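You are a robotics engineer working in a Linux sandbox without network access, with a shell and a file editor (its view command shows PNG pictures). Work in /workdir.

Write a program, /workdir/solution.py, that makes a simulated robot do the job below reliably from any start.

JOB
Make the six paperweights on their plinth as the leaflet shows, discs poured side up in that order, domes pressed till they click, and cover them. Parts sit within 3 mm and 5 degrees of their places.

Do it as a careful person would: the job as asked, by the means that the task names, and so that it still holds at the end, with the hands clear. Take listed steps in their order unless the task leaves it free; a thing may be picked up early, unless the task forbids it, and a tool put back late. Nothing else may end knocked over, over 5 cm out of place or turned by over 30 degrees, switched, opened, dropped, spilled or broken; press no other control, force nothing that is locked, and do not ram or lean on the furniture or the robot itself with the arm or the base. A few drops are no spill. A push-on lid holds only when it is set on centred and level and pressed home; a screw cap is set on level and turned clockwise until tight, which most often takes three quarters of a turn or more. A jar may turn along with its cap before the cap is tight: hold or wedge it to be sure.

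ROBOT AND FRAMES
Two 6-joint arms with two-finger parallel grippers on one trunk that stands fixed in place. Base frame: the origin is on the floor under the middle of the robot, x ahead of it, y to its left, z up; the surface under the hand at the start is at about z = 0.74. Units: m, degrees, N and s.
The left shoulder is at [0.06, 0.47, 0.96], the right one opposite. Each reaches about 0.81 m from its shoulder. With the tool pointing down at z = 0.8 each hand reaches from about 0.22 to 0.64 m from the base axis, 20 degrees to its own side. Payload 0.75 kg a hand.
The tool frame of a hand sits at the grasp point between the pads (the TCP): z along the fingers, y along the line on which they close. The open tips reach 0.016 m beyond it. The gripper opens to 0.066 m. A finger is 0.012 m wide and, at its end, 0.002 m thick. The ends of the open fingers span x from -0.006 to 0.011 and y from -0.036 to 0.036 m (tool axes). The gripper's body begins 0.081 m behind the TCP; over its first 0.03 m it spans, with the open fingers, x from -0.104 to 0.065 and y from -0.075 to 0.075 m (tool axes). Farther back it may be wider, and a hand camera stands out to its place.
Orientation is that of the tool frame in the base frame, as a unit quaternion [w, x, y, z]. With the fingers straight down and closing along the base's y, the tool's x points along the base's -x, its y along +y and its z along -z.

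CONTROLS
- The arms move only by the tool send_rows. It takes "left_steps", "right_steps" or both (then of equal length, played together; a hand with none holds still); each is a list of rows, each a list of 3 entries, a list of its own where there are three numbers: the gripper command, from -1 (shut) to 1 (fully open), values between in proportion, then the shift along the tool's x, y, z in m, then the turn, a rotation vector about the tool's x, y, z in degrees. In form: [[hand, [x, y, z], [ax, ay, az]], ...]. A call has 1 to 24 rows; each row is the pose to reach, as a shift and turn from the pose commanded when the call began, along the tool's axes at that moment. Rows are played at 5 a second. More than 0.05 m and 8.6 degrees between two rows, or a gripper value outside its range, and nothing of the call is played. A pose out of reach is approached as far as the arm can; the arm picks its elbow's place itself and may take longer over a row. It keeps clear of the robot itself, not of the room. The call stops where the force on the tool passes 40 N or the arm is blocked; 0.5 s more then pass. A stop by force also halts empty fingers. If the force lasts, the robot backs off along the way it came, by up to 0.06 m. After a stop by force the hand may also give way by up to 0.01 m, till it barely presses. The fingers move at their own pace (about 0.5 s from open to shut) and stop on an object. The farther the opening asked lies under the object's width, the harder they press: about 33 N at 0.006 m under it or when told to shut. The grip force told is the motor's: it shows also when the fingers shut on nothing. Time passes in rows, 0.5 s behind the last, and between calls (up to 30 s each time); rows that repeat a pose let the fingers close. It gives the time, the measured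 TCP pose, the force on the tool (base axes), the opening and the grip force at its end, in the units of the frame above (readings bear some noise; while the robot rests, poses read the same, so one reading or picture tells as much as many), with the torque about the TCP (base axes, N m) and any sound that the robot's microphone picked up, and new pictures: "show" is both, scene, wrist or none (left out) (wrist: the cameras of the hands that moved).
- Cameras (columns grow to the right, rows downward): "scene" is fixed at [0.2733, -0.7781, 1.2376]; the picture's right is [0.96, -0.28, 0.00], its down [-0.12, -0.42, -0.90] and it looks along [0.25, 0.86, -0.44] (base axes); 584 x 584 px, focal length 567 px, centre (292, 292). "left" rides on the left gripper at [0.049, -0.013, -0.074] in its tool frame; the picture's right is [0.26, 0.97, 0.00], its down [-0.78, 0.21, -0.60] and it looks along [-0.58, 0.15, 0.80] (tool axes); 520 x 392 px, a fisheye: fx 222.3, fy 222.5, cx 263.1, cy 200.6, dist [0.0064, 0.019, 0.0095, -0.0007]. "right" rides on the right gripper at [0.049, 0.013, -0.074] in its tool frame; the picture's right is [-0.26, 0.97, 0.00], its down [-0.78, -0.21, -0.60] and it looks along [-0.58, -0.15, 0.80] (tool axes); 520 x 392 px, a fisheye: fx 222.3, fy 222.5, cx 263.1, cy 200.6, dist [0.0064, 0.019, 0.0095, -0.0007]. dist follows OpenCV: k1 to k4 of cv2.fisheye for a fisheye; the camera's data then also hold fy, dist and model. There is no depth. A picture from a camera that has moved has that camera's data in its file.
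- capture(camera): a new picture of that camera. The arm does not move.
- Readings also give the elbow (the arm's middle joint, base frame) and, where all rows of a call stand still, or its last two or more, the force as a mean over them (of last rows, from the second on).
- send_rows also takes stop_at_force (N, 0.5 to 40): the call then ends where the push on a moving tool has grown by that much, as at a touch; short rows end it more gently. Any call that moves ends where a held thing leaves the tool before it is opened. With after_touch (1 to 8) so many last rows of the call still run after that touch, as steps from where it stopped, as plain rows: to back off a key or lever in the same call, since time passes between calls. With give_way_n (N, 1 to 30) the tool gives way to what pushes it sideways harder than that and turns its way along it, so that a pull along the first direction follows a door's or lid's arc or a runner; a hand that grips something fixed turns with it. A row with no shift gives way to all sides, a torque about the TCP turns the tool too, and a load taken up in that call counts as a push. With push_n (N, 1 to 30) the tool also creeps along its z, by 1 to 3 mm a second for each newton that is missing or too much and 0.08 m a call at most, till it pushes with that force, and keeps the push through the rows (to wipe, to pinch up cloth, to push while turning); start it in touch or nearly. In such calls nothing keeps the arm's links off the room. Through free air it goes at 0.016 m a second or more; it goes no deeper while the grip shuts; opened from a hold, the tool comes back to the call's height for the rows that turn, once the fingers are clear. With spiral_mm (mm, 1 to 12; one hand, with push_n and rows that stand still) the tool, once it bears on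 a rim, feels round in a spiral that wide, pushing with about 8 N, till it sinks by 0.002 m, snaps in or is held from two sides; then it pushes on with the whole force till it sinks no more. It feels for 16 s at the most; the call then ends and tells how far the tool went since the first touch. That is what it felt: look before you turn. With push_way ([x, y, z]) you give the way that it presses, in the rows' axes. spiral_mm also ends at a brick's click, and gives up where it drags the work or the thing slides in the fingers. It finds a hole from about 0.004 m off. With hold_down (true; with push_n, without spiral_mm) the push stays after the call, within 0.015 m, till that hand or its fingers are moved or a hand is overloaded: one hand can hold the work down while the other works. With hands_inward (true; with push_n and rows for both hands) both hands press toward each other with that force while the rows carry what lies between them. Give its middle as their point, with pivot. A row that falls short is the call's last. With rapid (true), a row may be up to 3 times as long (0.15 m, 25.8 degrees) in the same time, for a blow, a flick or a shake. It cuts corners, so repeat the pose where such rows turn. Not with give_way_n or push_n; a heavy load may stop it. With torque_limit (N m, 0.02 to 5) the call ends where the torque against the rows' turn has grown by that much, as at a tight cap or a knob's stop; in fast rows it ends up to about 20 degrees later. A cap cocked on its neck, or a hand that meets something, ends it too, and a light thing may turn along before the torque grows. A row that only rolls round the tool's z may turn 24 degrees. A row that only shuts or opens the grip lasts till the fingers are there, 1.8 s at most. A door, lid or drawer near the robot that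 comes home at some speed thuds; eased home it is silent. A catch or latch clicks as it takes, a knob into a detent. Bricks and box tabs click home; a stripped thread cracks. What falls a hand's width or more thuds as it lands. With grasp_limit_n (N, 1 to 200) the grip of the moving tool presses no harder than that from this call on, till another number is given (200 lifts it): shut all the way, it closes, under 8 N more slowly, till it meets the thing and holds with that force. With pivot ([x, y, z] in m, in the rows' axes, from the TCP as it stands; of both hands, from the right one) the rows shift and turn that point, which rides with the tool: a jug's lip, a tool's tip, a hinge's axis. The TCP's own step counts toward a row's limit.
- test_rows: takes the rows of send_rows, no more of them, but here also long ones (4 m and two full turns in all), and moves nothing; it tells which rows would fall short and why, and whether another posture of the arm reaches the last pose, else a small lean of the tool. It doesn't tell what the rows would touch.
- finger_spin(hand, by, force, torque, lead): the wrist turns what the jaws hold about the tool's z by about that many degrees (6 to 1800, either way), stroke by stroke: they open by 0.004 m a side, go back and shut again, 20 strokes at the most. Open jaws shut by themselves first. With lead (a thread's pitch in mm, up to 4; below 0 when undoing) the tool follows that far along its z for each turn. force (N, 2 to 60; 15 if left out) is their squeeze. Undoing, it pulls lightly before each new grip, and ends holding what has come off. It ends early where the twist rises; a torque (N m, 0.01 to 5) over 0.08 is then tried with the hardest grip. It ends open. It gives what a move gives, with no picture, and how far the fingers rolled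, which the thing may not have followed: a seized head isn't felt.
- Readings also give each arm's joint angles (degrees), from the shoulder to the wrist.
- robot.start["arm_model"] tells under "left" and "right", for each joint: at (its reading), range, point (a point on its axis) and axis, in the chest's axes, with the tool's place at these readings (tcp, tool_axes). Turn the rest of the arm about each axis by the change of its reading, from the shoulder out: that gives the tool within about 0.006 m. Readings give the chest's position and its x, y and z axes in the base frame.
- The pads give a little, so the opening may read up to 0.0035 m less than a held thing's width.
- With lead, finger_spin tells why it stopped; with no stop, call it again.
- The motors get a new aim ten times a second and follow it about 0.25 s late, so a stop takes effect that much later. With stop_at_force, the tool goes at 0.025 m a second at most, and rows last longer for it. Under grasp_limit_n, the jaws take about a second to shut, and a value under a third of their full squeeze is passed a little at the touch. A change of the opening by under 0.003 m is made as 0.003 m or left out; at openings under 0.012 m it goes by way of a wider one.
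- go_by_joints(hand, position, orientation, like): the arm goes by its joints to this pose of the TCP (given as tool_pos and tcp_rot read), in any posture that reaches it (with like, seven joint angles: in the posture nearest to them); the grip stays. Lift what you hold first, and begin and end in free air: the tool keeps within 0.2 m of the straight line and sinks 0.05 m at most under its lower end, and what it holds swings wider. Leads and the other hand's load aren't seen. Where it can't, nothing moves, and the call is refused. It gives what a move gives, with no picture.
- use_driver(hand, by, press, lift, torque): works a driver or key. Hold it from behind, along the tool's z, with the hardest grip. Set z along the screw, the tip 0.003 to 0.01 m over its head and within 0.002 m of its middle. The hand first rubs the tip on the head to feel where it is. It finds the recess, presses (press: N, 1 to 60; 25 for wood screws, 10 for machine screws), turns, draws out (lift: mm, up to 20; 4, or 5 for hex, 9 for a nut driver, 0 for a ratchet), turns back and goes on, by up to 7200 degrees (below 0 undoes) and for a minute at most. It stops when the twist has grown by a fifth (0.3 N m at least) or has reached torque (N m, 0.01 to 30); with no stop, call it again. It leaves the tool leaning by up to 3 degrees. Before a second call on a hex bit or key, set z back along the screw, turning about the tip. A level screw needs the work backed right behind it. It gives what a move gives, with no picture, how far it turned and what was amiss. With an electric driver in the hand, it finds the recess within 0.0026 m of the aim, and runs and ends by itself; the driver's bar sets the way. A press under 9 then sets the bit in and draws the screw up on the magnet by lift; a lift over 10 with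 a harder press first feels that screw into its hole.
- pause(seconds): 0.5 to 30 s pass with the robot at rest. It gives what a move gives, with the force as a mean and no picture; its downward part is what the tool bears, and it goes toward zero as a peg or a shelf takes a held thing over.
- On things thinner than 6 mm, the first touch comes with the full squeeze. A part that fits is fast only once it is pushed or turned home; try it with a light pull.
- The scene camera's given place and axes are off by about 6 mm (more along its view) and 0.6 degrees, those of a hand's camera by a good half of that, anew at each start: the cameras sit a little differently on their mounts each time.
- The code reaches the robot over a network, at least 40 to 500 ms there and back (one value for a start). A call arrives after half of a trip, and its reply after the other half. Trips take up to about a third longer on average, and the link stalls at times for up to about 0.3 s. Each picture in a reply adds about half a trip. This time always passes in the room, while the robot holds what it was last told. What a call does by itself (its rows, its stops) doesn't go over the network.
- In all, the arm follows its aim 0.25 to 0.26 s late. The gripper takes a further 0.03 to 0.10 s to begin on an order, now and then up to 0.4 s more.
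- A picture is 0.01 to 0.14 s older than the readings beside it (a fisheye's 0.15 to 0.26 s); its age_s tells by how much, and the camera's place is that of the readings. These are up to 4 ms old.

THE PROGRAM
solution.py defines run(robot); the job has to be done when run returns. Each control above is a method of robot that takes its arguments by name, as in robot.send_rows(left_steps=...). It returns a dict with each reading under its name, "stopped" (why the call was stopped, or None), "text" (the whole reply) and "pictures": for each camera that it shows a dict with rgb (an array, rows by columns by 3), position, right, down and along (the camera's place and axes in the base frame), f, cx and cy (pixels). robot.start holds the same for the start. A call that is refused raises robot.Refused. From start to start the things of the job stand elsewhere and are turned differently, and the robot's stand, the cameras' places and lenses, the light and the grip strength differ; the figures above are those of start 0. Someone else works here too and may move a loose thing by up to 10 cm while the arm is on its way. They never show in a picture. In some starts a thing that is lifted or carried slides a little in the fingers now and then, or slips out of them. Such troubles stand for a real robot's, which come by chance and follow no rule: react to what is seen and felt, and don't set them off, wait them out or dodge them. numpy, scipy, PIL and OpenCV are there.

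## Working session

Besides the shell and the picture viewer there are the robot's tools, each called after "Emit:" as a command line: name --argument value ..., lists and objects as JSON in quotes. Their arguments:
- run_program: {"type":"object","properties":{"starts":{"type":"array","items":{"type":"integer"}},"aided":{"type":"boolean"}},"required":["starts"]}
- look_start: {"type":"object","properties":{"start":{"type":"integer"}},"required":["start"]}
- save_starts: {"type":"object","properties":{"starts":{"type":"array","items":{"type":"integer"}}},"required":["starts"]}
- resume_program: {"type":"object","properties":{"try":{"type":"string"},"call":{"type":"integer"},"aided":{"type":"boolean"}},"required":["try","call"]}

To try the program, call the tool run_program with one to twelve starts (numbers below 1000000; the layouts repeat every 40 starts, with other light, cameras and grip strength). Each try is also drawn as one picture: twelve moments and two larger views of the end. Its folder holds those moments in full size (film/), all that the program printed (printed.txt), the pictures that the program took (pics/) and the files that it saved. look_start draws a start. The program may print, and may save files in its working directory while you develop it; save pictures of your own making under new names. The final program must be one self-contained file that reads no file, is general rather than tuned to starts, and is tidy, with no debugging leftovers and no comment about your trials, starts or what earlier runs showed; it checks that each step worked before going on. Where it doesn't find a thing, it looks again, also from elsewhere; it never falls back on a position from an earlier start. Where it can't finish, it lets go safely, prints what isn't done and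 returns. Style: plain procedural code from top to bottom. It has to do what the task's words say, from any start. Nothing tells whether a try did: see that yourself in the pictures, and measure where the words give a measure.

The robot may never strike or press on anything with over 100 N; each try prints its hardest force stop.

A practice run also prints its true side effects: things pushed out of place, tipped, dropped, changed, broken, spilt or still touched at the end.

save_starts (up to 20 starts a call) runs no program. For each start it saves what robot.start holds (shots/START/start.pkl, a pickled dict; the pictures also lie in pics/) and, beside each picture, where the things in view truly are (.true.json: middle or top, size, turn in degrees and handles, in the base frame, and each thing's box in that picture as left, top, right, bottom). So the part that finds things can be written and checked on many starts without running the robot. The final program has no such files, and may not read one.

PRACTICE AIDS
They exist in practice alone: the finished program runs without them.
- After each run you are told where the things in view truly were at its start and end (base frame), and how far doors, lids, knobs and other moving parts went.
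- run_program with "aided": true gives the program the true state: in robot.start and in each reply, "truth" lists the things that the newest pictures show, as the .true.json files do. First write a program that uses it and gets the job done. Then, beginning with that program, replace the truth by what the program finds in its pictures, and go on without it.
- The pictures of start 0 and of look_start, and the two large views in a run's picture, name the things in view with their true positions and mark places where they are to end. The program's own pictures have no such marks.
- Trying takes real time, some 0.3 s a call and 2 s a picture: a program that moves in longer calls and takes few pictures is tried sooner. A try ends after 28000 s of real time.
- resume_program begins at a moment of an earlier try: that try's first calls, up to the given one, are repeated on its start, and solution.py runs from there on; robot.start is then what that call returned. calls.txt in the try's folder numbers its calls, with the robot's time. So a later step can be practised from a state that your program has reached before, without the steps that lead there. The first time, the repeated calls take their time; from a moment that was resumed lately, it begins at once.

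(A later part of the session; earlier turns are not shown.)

View /workdir/runs/003_start0/film.png

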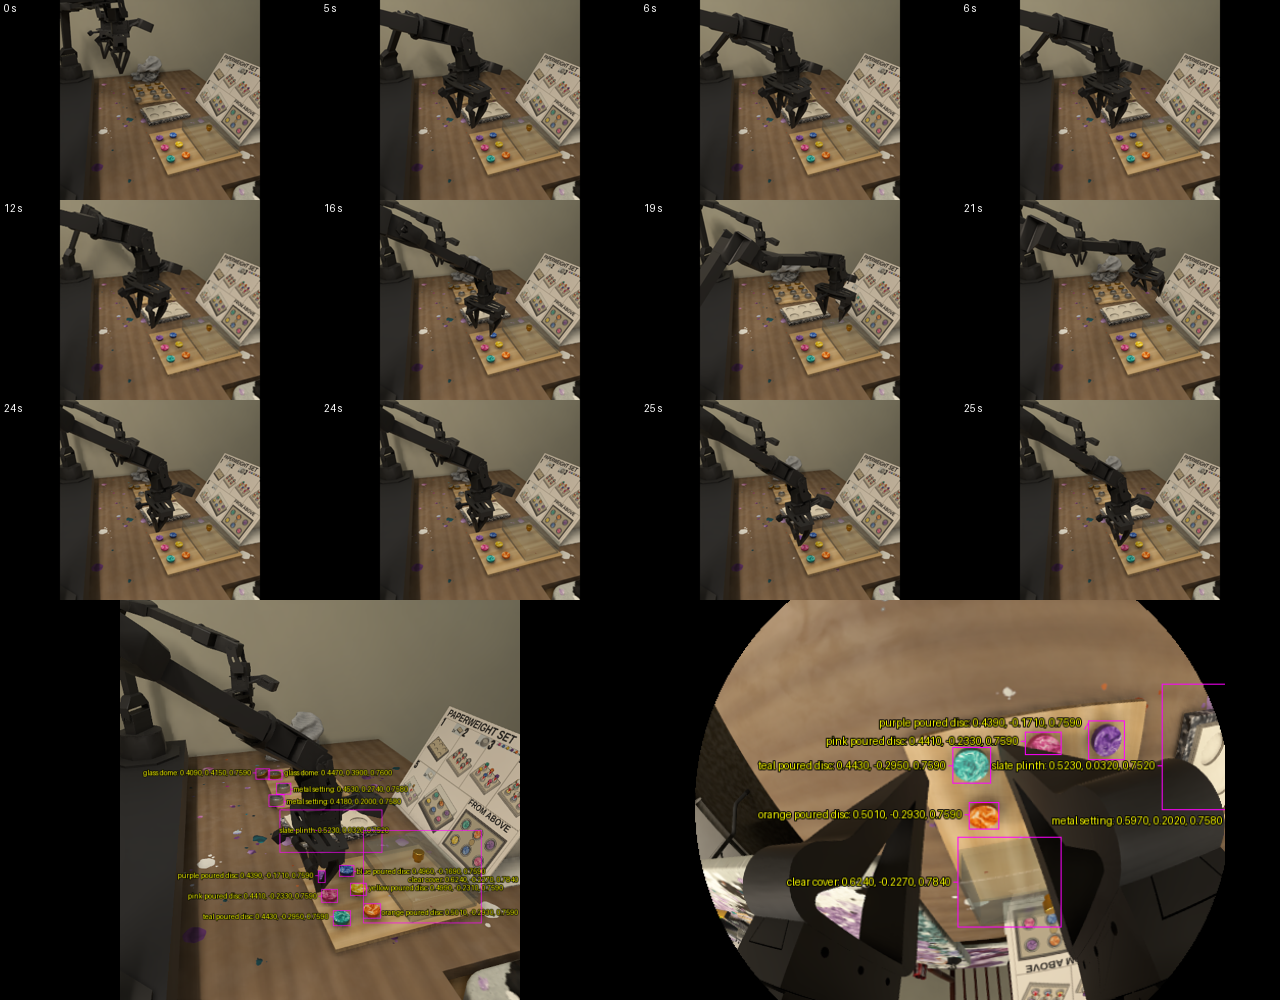

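```bash
cd /workdir; cat > dev/mont.py <<'EOF'
import sys,cv2,numpy as np
# usage: mont.py out scale ncols files...
out=sys.argv[1]; sc=float(sys.argv[2]); nc=int(sys.argv[3]); ims=[]
for f in sys.argv[4:]:
    im=cv2.imread(f)
    if 'left' in f or 'right' in f: im=im[::-1,::-1]
    im=cv2.resize(im,(int(520*sc),int(392*sc)) if im.shape[0]==392 else (int(392*sc),int(392*sc)),interpolation=cv2.INTER_CUBIC if sc>1 else cv2.INTER_AREA)
    c=np.zeros((int(392*sc),int(520*sc),3),np.uint8); c[:,:im.shape[1]]=im
    cv2.putText(c,f.split('/')[-1][:-4],(3,14),0,0.5,(0,255,255),1); ims.append(c)
while len(ims)%nc: ims.append(ims[0]*0)
cv2.imwrite(out,np.vstack([np.hstack(ims[i:i+nc]) for i in range(0,len(ims),nc)]))
EOF
P=runs/003_start0/pics; python3 dev/mont.py v/a.png 1.6 2 $P/002_left.png $P/003_left.png $P/005_left.png $P/006_left.png $P/007_left.png $P/011_right.png
```

```text
(no output)
```

View /workdir/v/a.png

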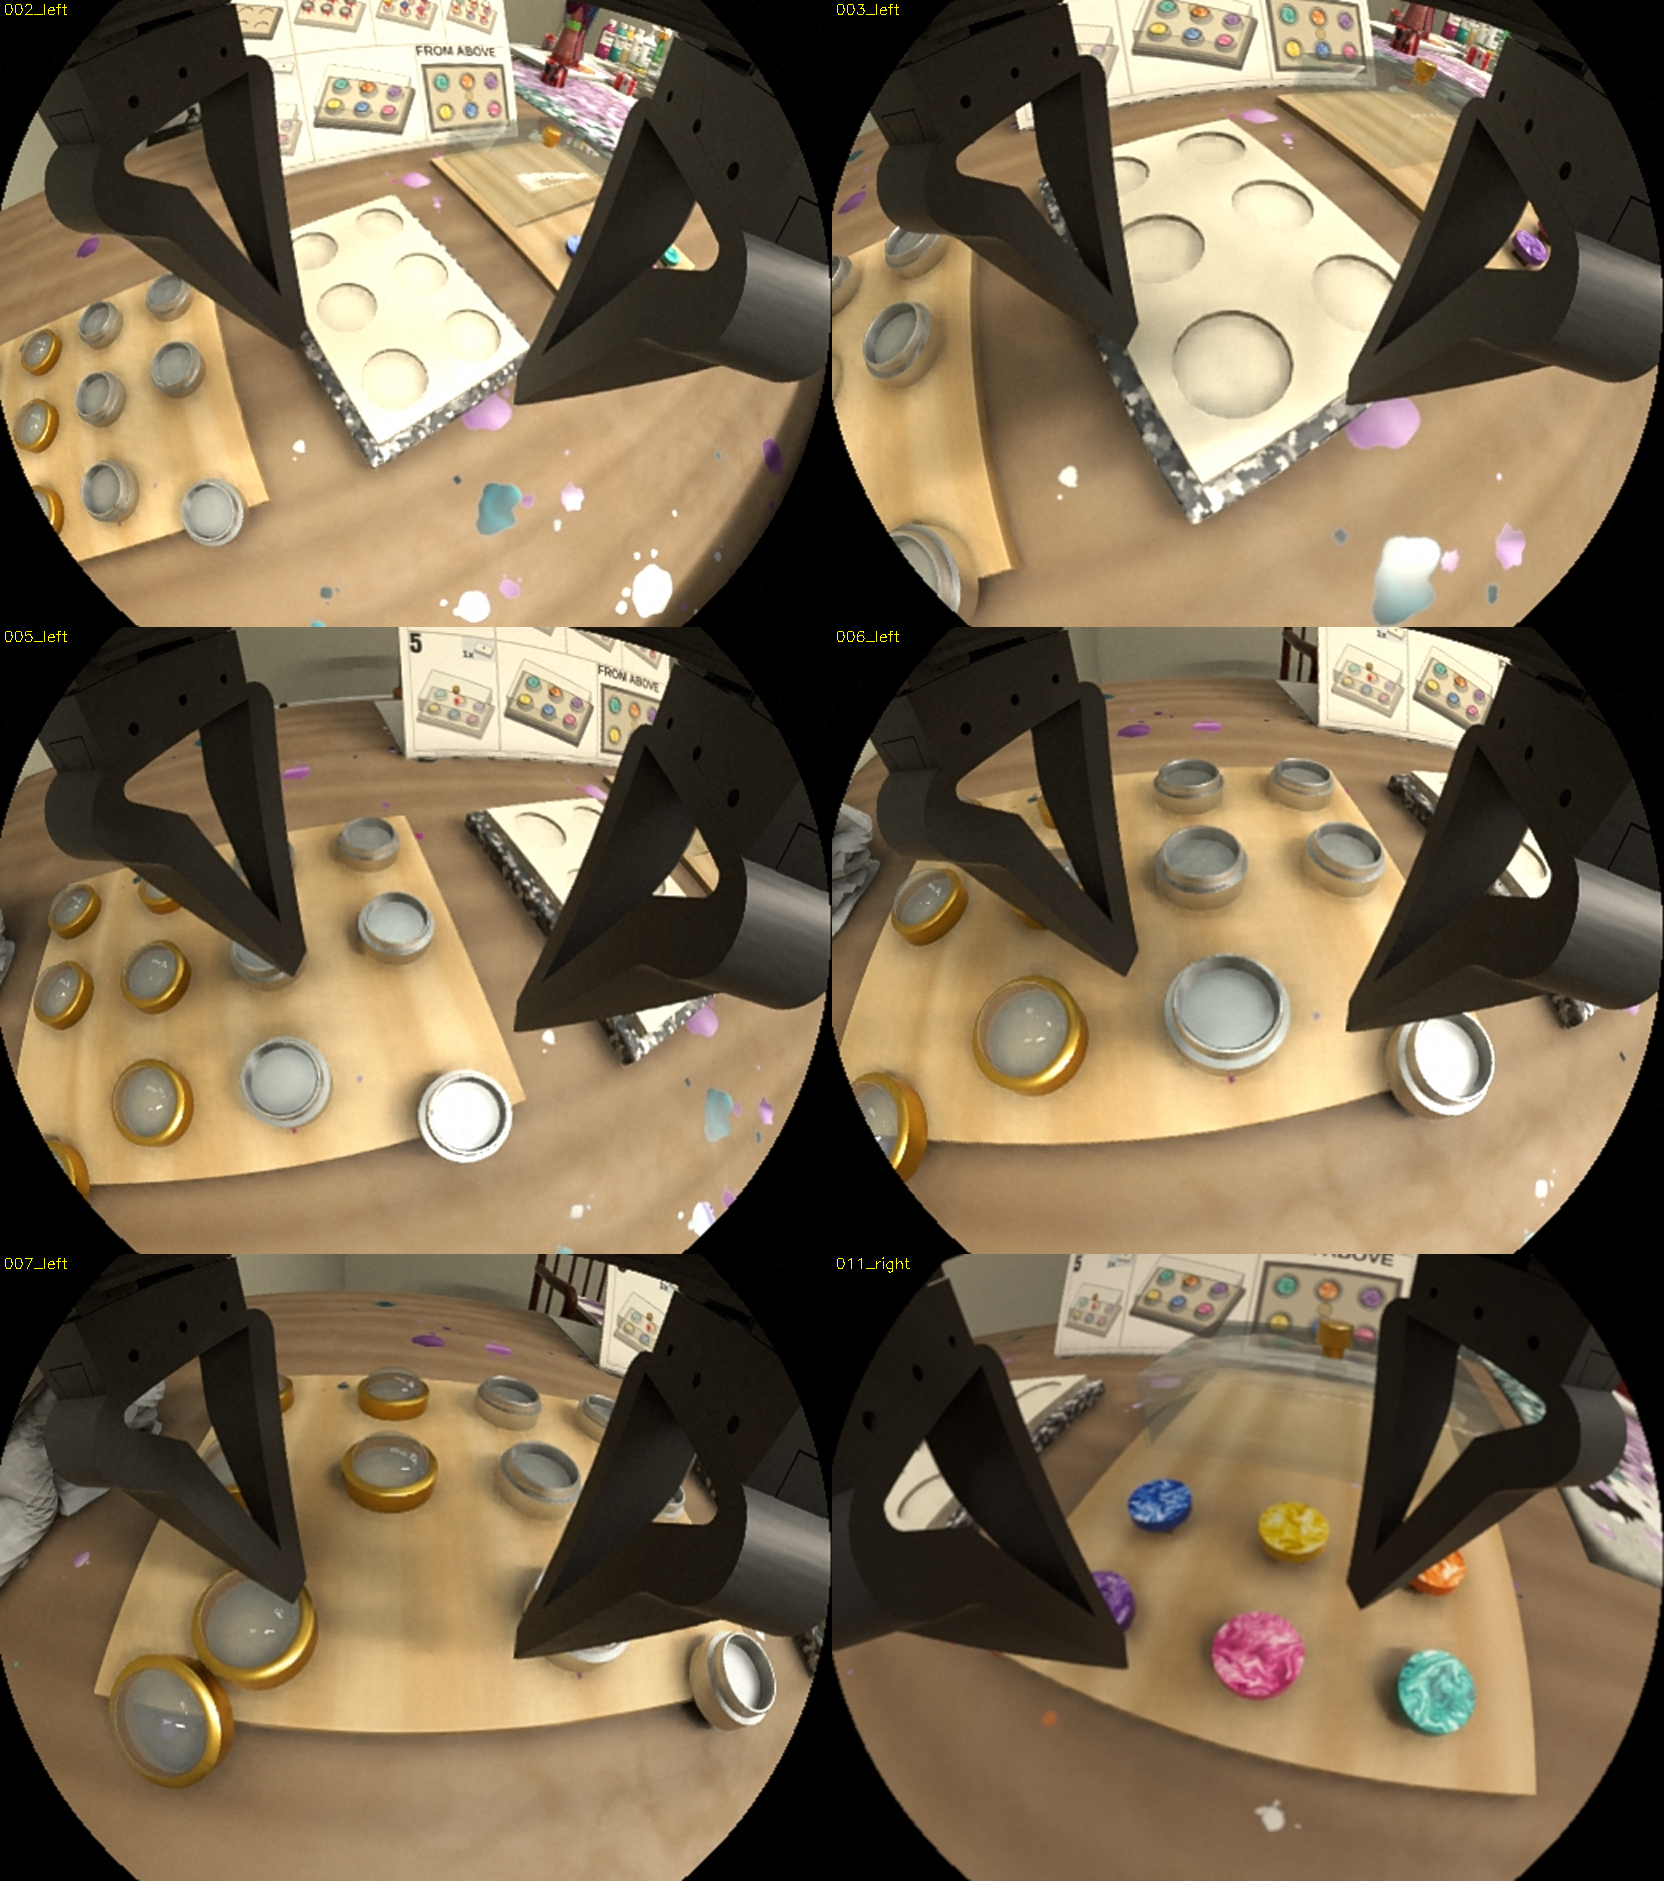

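```bash
cd /workdir; cat > dev/geo.py <<'EOF'
import numpy as np, cv2, json
from scipy.spatial.transform import Rotation as Rot
from scipy.optimize import least_squares
from scipy import ndimage as ndi
def load(path):
    d=json.load(open(path[:-4]+'.json')); d['rgb']=cv2.imread(path)[:,:,::-1].copy(); return d
def camR(c):
    M=np.array([c['right'],c['down'],c['along']],float).T
    u,s,vt=np.linalg.svd(M); return u@vt
def proj_cam(c,P):
    P=np.asarray(P,float)
    if 'dist' not in c:
        return np.stack([c['f']*P[...,0]/P[...,2]+c['cx'],c['f']*P[...,1]/P[...,2]+c['cy']],-1)
    r=np.hypot(P[...,0],P[...,1])+1e-12; th=np.arctan2(r,P[...,2]); k=c['dist']; t2=th*th
    d=th*(1+t2*(k[0]+t2*(k[1]+t2*(k[2]+t2*k[3]))))/r
    return np.stack([c['f']*d*P[...,0]+c['cx'],c['fy']*d*P[...,1]+c['cy']],-1)
def ray_cam(c,uv):
    uv=np.asarray(uv,float)
    x=(uv[...,0]-c['cx'])/c['f']; y=(uv[...,1]-c['cy'])/c.get('fy',c['f'])
    if 'dist' not in c:
        v=np.stack([x,y,np.ones_like(x)],-1); return v/np.linalg.norm(v,axis=-1,keepdims=True)
    d=np.hypot(x,y)+1e-12; th=d.copy(); k=c['dist']
    for _ in range(12):
        t2=th*th; th=d/(1+t2*(k[0]+t2*(k[1]+t2*(k[2]+t2*k[3]))))
    return np.stack([np.sin(th)*x/d,np.sin(th)*y/d,np.cos(th)],-1)
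def proj(c,P):
    return proj_cam(c,(np.asarray(P)-np.array(c['position']))@camR(c))
def ortho(c,centre,half,res,z):
    g=np.arange(-half,half,res)
    X,Y=np.meshgrid(g,g,indexing='ij')
    P=np.stack([centre[0]-X,centre[1]-Y,np.full_like(X,z)],-1)
    uv=proj(c,P).astype(np.float32)
    return cv2.remap(c['rgb'],uv[...,0],uv[...,1],cv2.INTER_CUBIC)
EOF
cd dev; python3 -c "
from geo import *
P='../runs/003_start0/pics/'
a=[ortho(load(P+n),(0.523,0.032),0.14,0.0004,0.765) for n in ['002_left.png','003_left.png']]
c=load(P+'003_left.png')['rgb'][::-1,::-1]
b=cv2.resize(c[170:340,150:350],None,fx=3.5,fy=3.5,interpolation=cv2.INTER_CUBIC)
c=load(P+'006_left.png')['rgb'][::-1,::-1]
d=cv2.resize(c[130:300,95:295],None,fx=3.5,fy=3.5,interpolation=cv2.INTER_CUBIC)
cv2.imwrite('../v/a.png',np.vstack([np.hstack(a)[:,:1400],np.hstack([b,d])])[:,:,::-1])
"
```

```text
(no output)
```

View /workdir/v/a.png

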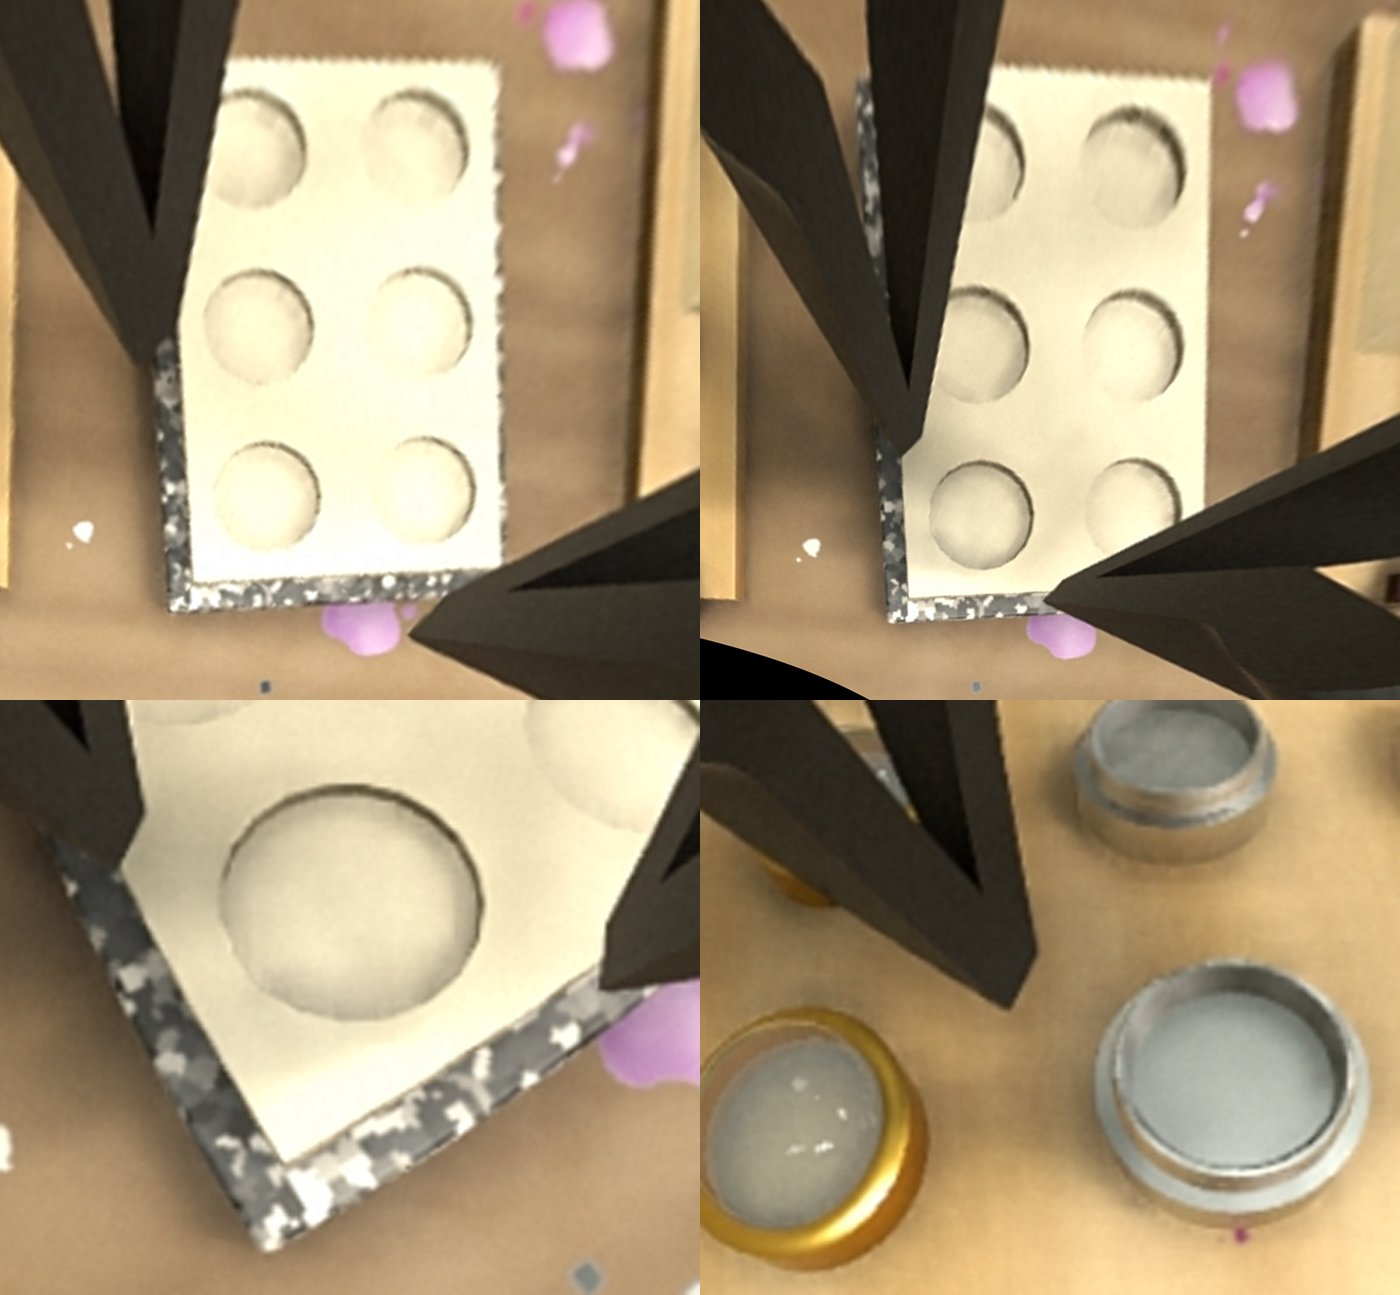

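```bash
cd /workdir; cat > dev/base0.py <<'EOF'
import numpy as np, pickle, cv2
from scipy.spatial.transform import Rotation as Rot

def quat_R(q):
    return Rot.from_quat([q[1],q[2],q[3],q[0]]).as_matrix()
DOWN=np.diag([-1.,1.,-1.])
def ori(yaw,tilt=0):
    return Rot.from_euler('z',yaw,degrees=True).as_matrix()@Rot.from_euler('y',-tilt,degrees=True).as_matrix()@DOWN
J=[0,1,3,4,5,6]
MODEL={}
def fk(hand,q):
    m=MODEL[hand]; p=np.array(m['tcp'],float); R=np.array(m['tool_axes'],float).T
    for j,a in reversed(list(zip(J,q))):
        ax=np.array(m['axis'][j],float); ax/=np.linalg.norm(ax); o=np.array(m['point'][j])
        T=Rot.from_rotvec(ax*np.radians(a-m['at'][j])).as_matrix()
        p=T@(p-o)+o; R=T@R
    u,s,vt=np.linalg.svd(R)
    return p+[0,0,0.96],u@vt
def ik(hand,p,R,q):
    q=np.array(q,float)
    def err(q):
        a,B=fk(hand,q); return np.r_[a-p,0.2*Rot.from_matrix(B@R.T).as_rotvec()]
    for _ in range(30):
        e=err(q)
        if np.abs(e).max()<1e-6: break
        Jm=np.array([(err(q+d)-e)/0.01 for d in np.eye(6)*0.01]).T
        s=np.linalg.lstsq(Jm,e,rcond=None)[0]; q-=s/max(1,np.abs(s).max()/20)
    return q
SH={'left':np.array([0.06,0.47]),'right':np.array([0.06,-0.47])}
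def radial(hand,p):
    d=np.array(p[:2])-SH[hand]; return np.degrees(np.arctan2(d[1],d[0]))
cmd={}
log=[]
def rows_to(hand,p,R,g,step=0.03,ang=6,hold=1):
    p0,R0=cmd[hand]
    d=R0.T@(np.array(p)-p0); rv=Rot.from_matrix(R0.T@R).as_rotvec(degrees=True)
    n=int(max(1,np.ceil(np.linalg.norm(d)/step),np.ceil(np.linalg.norm(rv)/ang)))
    return [[g,list(map(float,d*min(k,n)/n)),list(map(float,rv*min(k,n)/n))] for k in range(1,n+1+hold)]
def joints(r,hand): return np.array(r[hand+'_joint angles'])[J]
def go(robot,hand,p,R,g=1,show='wrist',step=0.03,hold=1,tag='',**kw):
    rows=rows_to(hand,p,R,g,step=step,hold=hold)
    r=robot.send_rows(**{hand+'_steps':rows},show=show,**kw)
    cmd[hand]=(np.array(p,float),R)
    e=np.array(r[hand+'_tool_pos'])-p
    q=joints(r,hand); qc=ik(hand,np.array(p),R,q)
    qm=ik(hand,np.array(r[hand+'_tool_pos']),quat_R(r[hand+'_tcp_rot']),q)
    print(len(log),tag,hand,np.round(p,3),'err',np.round(e*1000,1),'dq',np.round(qm-qc,2),r['stopped'],r[hand+'_contact_force'],np.round(qc,1),r[hand+'_opening'],r.get('sound',''))
    r=dict(r); r.update(hand=hand,cmd=cmd[hand],qc=qc,qm=qm,tag=tag)
    log.append(r)
    return r
def init(robot):
    s=robot.start
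    for h in ('left','right'):
        cmd[h]=(np.array(s[h+'_tool_pos']),quat_R(s[h+'_tcp_rot'])); MODEL[h]=s['arm_model'][h]
def save(robot):
    pickle.dump((robot.start,log),open('log.pkl','wb'))
EOF
cat dev/base0.py > solution.py; cat >> solution.py <<'EOF'
def run(robot):
    init(robot)
    pl=[t for t in robot.start['truth'] if 'plinth' in t['name']][0]['centre']
    go(robot,'right',[0.33,-0.4,0.98],ori(15),show='none')
    p=np.array([0.36,0.08,0.86]); R=ori(radial('left',p))
    r=go(robot,'left',p,R,show='none'); q0=r['qc']
    for j in range(6):
        for d in [0.5,1,1.5,2,2.5,2,1.5,1,0.5,0,-0.5,-1,0]:
            q=q0.copy(); q[j]+=d
            go(robot,'left',*fk('left',q),show='none',tag=f'j{j} {d}')
    rng=np.random.default_rng(0)
    for hand in ('left','right'):
        for k in range(14):
            u=np.array(pl[:2])-SH[hand]; D=np.linalg.norm(u); u/=D
            rr=min(D-rng.uniform(0.03,0.16),0.585)
            p=np.r_[SH[hand]+u*rr+np.array([-u[1],u[0]])*rng.uniform(-0.06,0.06),rng.uniform(0.81,0.92)]
            go(robot,hand,p,ori(radial(hand,p)+rng.uniform(-25,25),rng.uniform(-10,0) if rr<0.54 else rng.uniform(0,12)),tag='view')
        go(robot,hand,[0.33,0.4 if hand=='left' else -0.4,0.98],ori(-15 if hand=='left' else 15),show='none')
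    save(robot)
EOF
```

```text
(no output)
```

Emit:
run_program --starts '[5,6]' --aided true

```text
start 5: the program ran to its end; ended at 146 s after 110 calls; force stops 0; side effects: none; picture: runs/004_start5/film.png
truly, at the start (base frame, m): slate plinth middle [0.45, -0.015, 0.752], turned 7.0 degrees; metal setting middle [0.426, 0.266, 0.758], turned -25.0 degrees; teal poured disc middle [0.44, -0.307, 0.759], turned -90.0 degrees; metal setting middle [0.407, 0.195, 0.756], turned -1.0 degrees; orange poured disc middle [0.498, -0.307, 0.759], turned -90.0 degrees; metal setting middle [0.525, 0.274, 0.758], turned -90.0 degrees; purple poured disc middle [0.44, -0.183, 0.759], turned -90.0 degrees; metal setting middle [0.525, 0.202, 0.758], turned -90.0 degrees; yellow poured disc middle [0.498, -0.245, 0.759], turned -90.0 degrees; metal setting middle [0.592, 0.256, 0.758], turned -111.0 degrees; blue poured disc middle [0.498, -0.183, 0.759], turned -90.0 degrees; metal setting middle [0.622, 0.174, 0.758], turned 145.0 degrees; pink poured disc middle [0.44, -0.245, 0.759], turned -90.0 degrees; clear cover middle [0.623, -0.245, 0.784], turned -90.0 degrees; glass dome middle [0.417, 0.423, 0.76], turned -101.0 degrees; glass dome middle [0.453, 0.346, 0.76], turned -90.0 degrees
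truly, at the end (base frame, m): slate plinth middle [0.45, -0.015, 0.752], turned 7.0 degrees; metal setting middle [0.426, 0.266, 0.758], turned -25.0 degrees; teal poured disc middle [0.44, -0.307, 0.759], turned -90.0 degrees; metal setting middle [0.407, 0.195, 0.756], turned -1.0 degrees; orange poured disc middle [0.498, -0.307, 0.759], turned -90.0 degrees; metal setting middle [0.525, 0.274, 0.758], turned -90.0 degrees; purple poured disc middle [0.44, -0.183, 0.759], turned -90.0 degrees; metal setting middle [0.525, 0.202, 0.758], turned -90.0 degrees; yellow poured disc middle [0.498, -0.245, 0.759], turned -90.0 degrees; metal setting middle [0.592, 0.256, 0.758], turned -111.0 degrees; blue poured disc middle [0.498, -0.183, 0.759], turned -90.0 degrees; metal setting middle [0.622, 0.174, 0.758], turned 145.0 degrees; pink poured disc middle [0.44, -0.245, 0.759], turned -90.0 degrees; clear cover middle [0.623, -0.245, 0.784], turned -90.0 degrees; glass dome middle [0.417, 0.423, 0.76], turned -101.0 degrees; glass dome middle [0.453, 0.346, 0.76], turned -90.0 degrees
5] 0.066 
95 view right [ 0.338 -0.067  0.858] err [-0.7 -2.4  1.1] dq [ 0.02 -0.47  0.64 -0.27 -0.06  0.44] None [-7.5, -13.1, 0.0] [ 56.2  36.5  74.6  -2.   73.6 -21.4] 0.066 
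96 view right [ 0.384 -0.07   0.919] err [-0.6 -0.6  0.3] dq [ 0.12 -0.04  0.03 -0.27  0.24  0.03] None [-11.6, -14.8, -2.9] [ 51.8  38.7  58.7  -2.   87.7 -21.5] 0.066 
97 view right [ 0.367 -0.113  0.868] err [-1.  -0.7 -9.5] dq [ 0.1   1.25 -0.16 -0.14 -0.   -0.07] None [11.5, 12.5, -2.8] [ 50.   32.8  79.3  -1.5  73.6 -13.3] 0.066 
98 view right [ 0.349 -0.094  0.913] err [ -0.1  -3.9 -12. ] dq [-0.2   1.19  0.45 -0.2  -0.06 -0.23] None [2.7, 3.0, -5.6] [52.1 28.5 77.7  0.9 76.5 18.6] 0.066 
99 view right [ 0.309 -0.093  0.812] err [3.5 3.1 4.4] dq [ 0.01  0.02 -1.05 -0.46  0.64  0.35] None [1.5, 2.1, 5.2] [ 56.6  31.6  93.7  -0.1  55.  -18.1] 0.066 
100 view right [ 0.381 -0.16   0.917] err [ -1.7  -2.7 -10.9] dq [-0.09  1.12  0.46 -0.01 -0.07 -0.26] None [0.3, -0.3, -7.1] [ 44.3  22.4  86.7  -0.6  72.6 -19.1] 0.066 
101 view right [ 0.414 -0.106  0.898] err [-0.6 -0.6  0.7] dq [-0.08 -0.11  0.07  0.19  0.19  0.07] None [-12.2, -14.0, -2.0] [ 46.8  39.6  61.3  -2.6  86.  -19.9] 0.066 
102 view right [ 0.39  -0.095  0.912] err [  1.7  -1.9 -11.3] dq [-0.15  1.35 -0.11 -0.34 -0.15 -0.25] None [13.8, 15.6, -0.9] [48.2 33.5 69.1  1.1 79.9 22.3] 0.066 
103 view right [ 0.421 -0.135  0.889] err [ 1.6 -1.4 -9.1] dq [-0.17  1.41 -0.63 -0.21  0.31 -0.29] None [13.4, 12.2, -2.0] [42.4 33.2 74.2  1.  74.9 23.5] 0.066 
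104 view right [ 0.348 -0.055  0.817] err [ 0.5 -1.2 -0.5] dq [-0.08  0.15 -0.14 -0.1   0.33  0.37] None [-5.1, -7.9, 1.7] [ 56.3  46.1  65.5  -2.7  77.4 -15.3] 0.066 
105 view right [ 0.408 -0.077  0.916] err [  2.7  -2.7 -12.7] dq [-0.27  1.52 -0.27 -0.39 -0.02 -0.51] None [-2.5, -3.6, -5.7] [48.6 43.9 50.  -0.4 93.5 -3. ] 0.066 
106 view right [ 0.375 -0.031  0.835] err [1.2 0.3 2.1] dq [ 0.07  0.   -0.43 -0.41  0.28 -0.24] None [0.7, -0.1, 3.9] [53.5 51.3 51.9  2.2 83.7 17.5] 0.066 
107 view right [ 0.376 -0.091  0.899] err [  2.8   0.4 -11.5] dq [-0.22  2.04 -1.28 -0.01  0.44  0.09] None [14.1, 16.1, -1.9] [50.3 36.4 66.9 -0.4 83.9 -2.9] 0.066 
108 view right [ 0.367 -0.054  0.879] err [-0.6 -2.6  0.2] dq [-0.1  -0.09  0.17 -0.04  0.51  0.31] None [-9.7, -13.4, -0.4] [ 54.6  41.9  60.8  -2.4  83.2 -21.7] 0.066 
109  right [ 0.33 -0.4   0.98] err [ 1.1  1.6 -1.3] dq [ 0.09  0.41 -0.14  0.25 -0.18 -0.05] None [9.6, 3.4, -0.3] [ 14.5 -12.8 119.5  -0.   73.4  -0.5] 0.066

start 6: the program ran to its end; ended at 153 s after 110 calls; force stops 0; side effects: none; picture: runs/004_start6/film.png
truly, at the start (base frame, m): slate plinth middle [0.477, 0.003, 0.752], turned -85.0 degrees; metal setting middle [0.413, 0.28, 0.758], turned -153.0 degrees; teal poured disc middle [0.44, -0.311, 0.759], turned -89.0 degrees; metal setting middle [0.444, 0.21, 0.758], turned -164.0 degrees; orange poured disc middle [0.498, -0.309, 0.759], turned -89.0 degrees; metal setting middle [0.497, 0.284, 0.758], turned -72.0 degrees; purple poured disc middle [0.438, -0.187, 0.759], turned -89.0 degrees; metal setting middle [0.523, 0.21, 0.758], turned -85.0 degrees; yellow poured disc middle [0.497, -0.248, 0.759], turned -89.0 degrees; metal setting middle [0.588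, 0.288, 0.758], turned -85.0 degrees; blue poured disc middle [0.496, -0.186, 0.759], turned -89.0 degrees; metal setting middle [0.607, 0.194, 0.758], turned 152.0 degrees; pink poured disc middle [0.439, -0.249, 0.759], turned -89.0 degrees; clear cover middle [0.622, -0.245, 0.784], turned -89.0 degrees; glass dome middle [0.432, 0.418, 0.76], turned -85.0 degrees; glass dome middle [0.438, 0.347, 0.76], turned -85.0 degrees
truly, at the end (base frame, m): slate plinth middle [0.477, 0.003, 0.752], turned -85.0 degrees; metal setting middle [0.413, 0.28, 0.758], turned -153.0 degrees; teal poured disc middle [0.44, -0.311, 0.759], turned -89.0 degrees; metal setting middle [0.444, 0.21, 0.758], turned -164.0 degrees; orange poured disc middle [0.498, -0.309, 0.759], turned -89.0 degrees; metal setting middle [0.497, 0.284, 0.758], turned -72.0 degrees; purple poured disc middle [0.438, -0.187, 0.759], turned -89.0 degrees; metal setting middle [0.523, 0.21, 0.758], turned -85.0 degrees; yellow poured disc middle [0.497, -0.248, 0.759], turned -89.0 degrees; metal setting middle [0.588, 0.288, 0.758], turned -85.0 degrees; blue poured disc middle [0.496, -0.186, 0.759], turned -89.0 degrees; metal setting middle [0.607, 0.194, 0.758], turned 152.0 degrees; pink poured disc middle [0.439, -0.249, 0.759], turned -89.0 degrees; clear cover middle [0.622, -0.245, 0.784], turned -89.0 degrees; glass dome middle [0.432, 0.418, 0.76], turned -85.0 degrees; glass dome middle [0.438, 0.347, 0.76], turned -85.0 degrees
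] 0.066 
95 view right [ 0.365 -0.047  0.858] err [ 0.1 -2.6  0.6] dq [ 0.01 -0.31  0.49 -0.5   0.08  0.52] None [-8.9, -12.5, 0.4] [ 55.   43.1  62.5  -1.9  79.1 -21.6] 0.066 
96 view right [ 0.41  -0.051  0.919] err [ -0.6  -2.7 -16.3] dq [ 0.05  1.8  -0.19 -0.54  0.48  0.36] None [1.1, 1.7, -5.7] [ 49.3  37.8  60.3   2.2  76.9 -23.7] 0.066 
97 view right [ 0.392 -0.094  0.868] err [2.2 1.2 1.4] dq [ 0.06  0.1  -0.48 -0.44 -0.04 -0.13] None [4.1, 4.7, 2.3] [ 49.1  39.1  68.1  -1.4  78.6 -13.4] 0.066 
98 view right [ 0.375 -0.074  0.913] err [  1.4  -4.  -14.7] dq [-0.27  1.63  0.07 -0.36  0.11 -0.29] None [2.4, 3.0, -6.3] [51.1 35.  66.5  0.9 81.1 18.7] 0.066 
99 view right [ 0.335 -0.073  0.812] err [4.1 0.8 4.6] dq [-0.13 -0.22 -0.6  -0.6   0.35  0.62] None [0.1, -0.9, 4.2] [ 55.3  36.6  84.3  -0.1  59.3 -18.2] 0.066 
100 view right [ 0.406 -0.141  0.917] err [ -1.3  -0.8 -12.7] dq [ 0.2   1.37  0.25 -0.4  -0.27  0.27] None [0.6, 1.1, -6.4] [ 43.8  28.3  77.1  -0.6  76.4 -19.1] 0.066 
101 view right [ 0.44  -0.088  0.898] err [ 0.4 -1.6  1.2] dq [ 0.02 -0.25  0.26 -0.45  0.03  0.18] None [-14.2, -16.2, -1.8] [ 46.1  48.3  45.3  -2.5  93.4 -20.3] 0.066 
102 view right [ 0.416 -0.077  0.912] err [  2.1  -0.9 -11.7] dq [-0.04  1.6  -0.63 -0.51  0.1  -0.18] None [14.6, 14.8, -1.0] [47.5 40.9 56.   1.1 85.6 22.4] 0.066 
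103 view right [ 0.447 -0.117  0.889] err [  3.5  -0.7 -10. ] dq [-0.16  2.07 -1.77 -0.41  0.94 -0.07] None [16.9, 14.1, -1.2] [42.  39.9 62.2  1.  80.1 23.6] 0.066 
104 view right [ 0.374 -0.035  0.817] err [ 1.5 -0.   0.5] dq [ 0.04  0.38 -0.81 -0.48  0.61  0.38] None [-7.6, -12.3, 0.7] [ 55.1  53.7  50.8  -2.6  84.5 -15.7] 0.066 
105 view right [ 0.434 -0.059  0.916] err [  2.4  -4.4 -16.7] dq [-0.22  1.95 -0.42 -0.76  0.45 -0.36] None [8.9, 8.8, -3.7] [47.7 42.4 52.5  0.2 82.  -3.2] 0.066 
106 view right [ 0.401 -0.012  0.835] err [ 1.6 -1.9  0.5] dq [-0.01  0.22 -0.53 -0.67  0.76 -0.04] None [-9.1, -12.6, 0.7] [53.7 50.2 53.7 -1.2 72.9 19.4] 0.066 
107 view right [ 0.402 -0.072  0.899] err [  0.6  -1.5 -12.7] dq [ 0.04  1.51 -0.24 -0.51 -0.    0.31] None [10.8, 13.2, -3.5] [49.5 44.1 53.  -0.4 90.1 -2.9] 0.066 
108 view right [ 0.393 -0.035  0.879] err [  2.1  -3.  -12.6] dq [-0.15  1.5  -0.35 -0.61  0.12  0.18] None [13.4, 17.5, -2.4] [ 52.   41.1  62.2   1.8  72.7 -24.1] 0.066 
109  right [ 0.33 -0.4   0.98] err [ 1.6  3.3 -0.8] dq [ 0.43  0.33 -0.16  0.21 -0.43  0.31] None [9.1, 3.0, 0.9] [ 14.5 -12.8 119.5   0.   73.4  -0.5] 0.066
```

```bash
cd /workdir; python3 -c "
import pickle,numpy as np
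np.set_printoptions(precision=2,suppress=True,linewidth=200)
for s in (5,6):
  st,log=pickle.load(open(f'runs/004_start{s}/log.pkl','rb'))
  print(log[1]['qc'],log[1]['qm']-log[1]['qc'])
  for j in range(6):
    L=[r for r in log if r['tag'].startswith(f'j{j}')]
    print(j,np.array([r['qm'][j]-log[1]['qc'][j] for r in L]), 'dt',round((L[-1]['clock']-L[0]['clock'])/12,2))
  print('   ',[float(r['tag'][3:]) for r in L])
"
```

```text
[52.43 33.65 79.31  0.   67.09 -0.05] [ 0.04 -0.43 -0.38  0.39  0.5   0.11]
0 [ 0.22  0.78  1.33  1.94  2.29  2.16  1.58  1.09  0.49  0.3  -0.33 -0.7  -0.15] dt 1.05
1 [-0.07  0.53  0.97  1.5   1.96  2.03  2.08  1.94  1.82  1.24  0.56  0.16  0.18] dt 1.05
2 [ 0.7   0.87  1.32  1.72  1.98  1.94  1.4   0.93  0.83  0.22 -0.55 -0.98 -0.12] dt 1.05
3 [ 0.33  1.17  2.    2.    2.67  2.28  1.84  1.33  1.06  0.61  0.11 -0.44  0.33] dt 1.07
4 [ 0.37  0.77  1.12  1.83  2.17  2.36  2.14  1.69  0.52 -0.03 -0.56 -1.1   0.03] dt 1.05
5 [ 0.09  0.6   0.87  1.71  2.11  2.1   1.48  0.85  0.59  0.12 -0.1  -1.29 -0.65] dt 1.05
    [0.5, 1.0, 1.5, 2.0, 2.5, 2.0, 1.5, 1.0, 0.5, 0.0, -0.5, -1.0, 0.0]
[52.42 33.65 79.3  -0.   67.09 -0.05] [-0.12 -0.39 -0.38  0.28  0.26  0.1 ]
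0 [ 0.37  0.83  1.28  1.8   2.33  2.14  1.8   1.27  0.79  0.28 -0.24 -0.76 -0.09] dt 1.11
1 [0.14 0.81 0.98 1.45 2.1  2.14 2.15 2.14 1.75 1.16 0.96 0.33 0.32] dt 1.09
2 [ 0.24  0.36  0.82  1.46  1.91  1.67  1.58  1.21  0.52 -0.39 -0.61 -0.62 -0.41] dt 1.14
3 [ 0.28  1.    1.28  1.72  2.5   2.5   1.89  1.22  0.56  0.39 -0.17 -0.83  0.17] dt 1.1
4 [ 0.07  0.83  1.23  1.83  2.54  2.16  1.84  1.77  0.94  0.38 -0.18 -0.55 -0.12] dt 1.1
5 [ 0.41  0.82  1.18  1.88  2.29  2.34  1.99  1.33  0.61  0.62 -0.04 -0.87 -0.14] dt 1.11
    [0.5, 1.0, 1.5, 2.0, 2.5, 2.0, 1.5, 1.0, 0.5, 0.0, -0.5, -1.0, 0.0]
```

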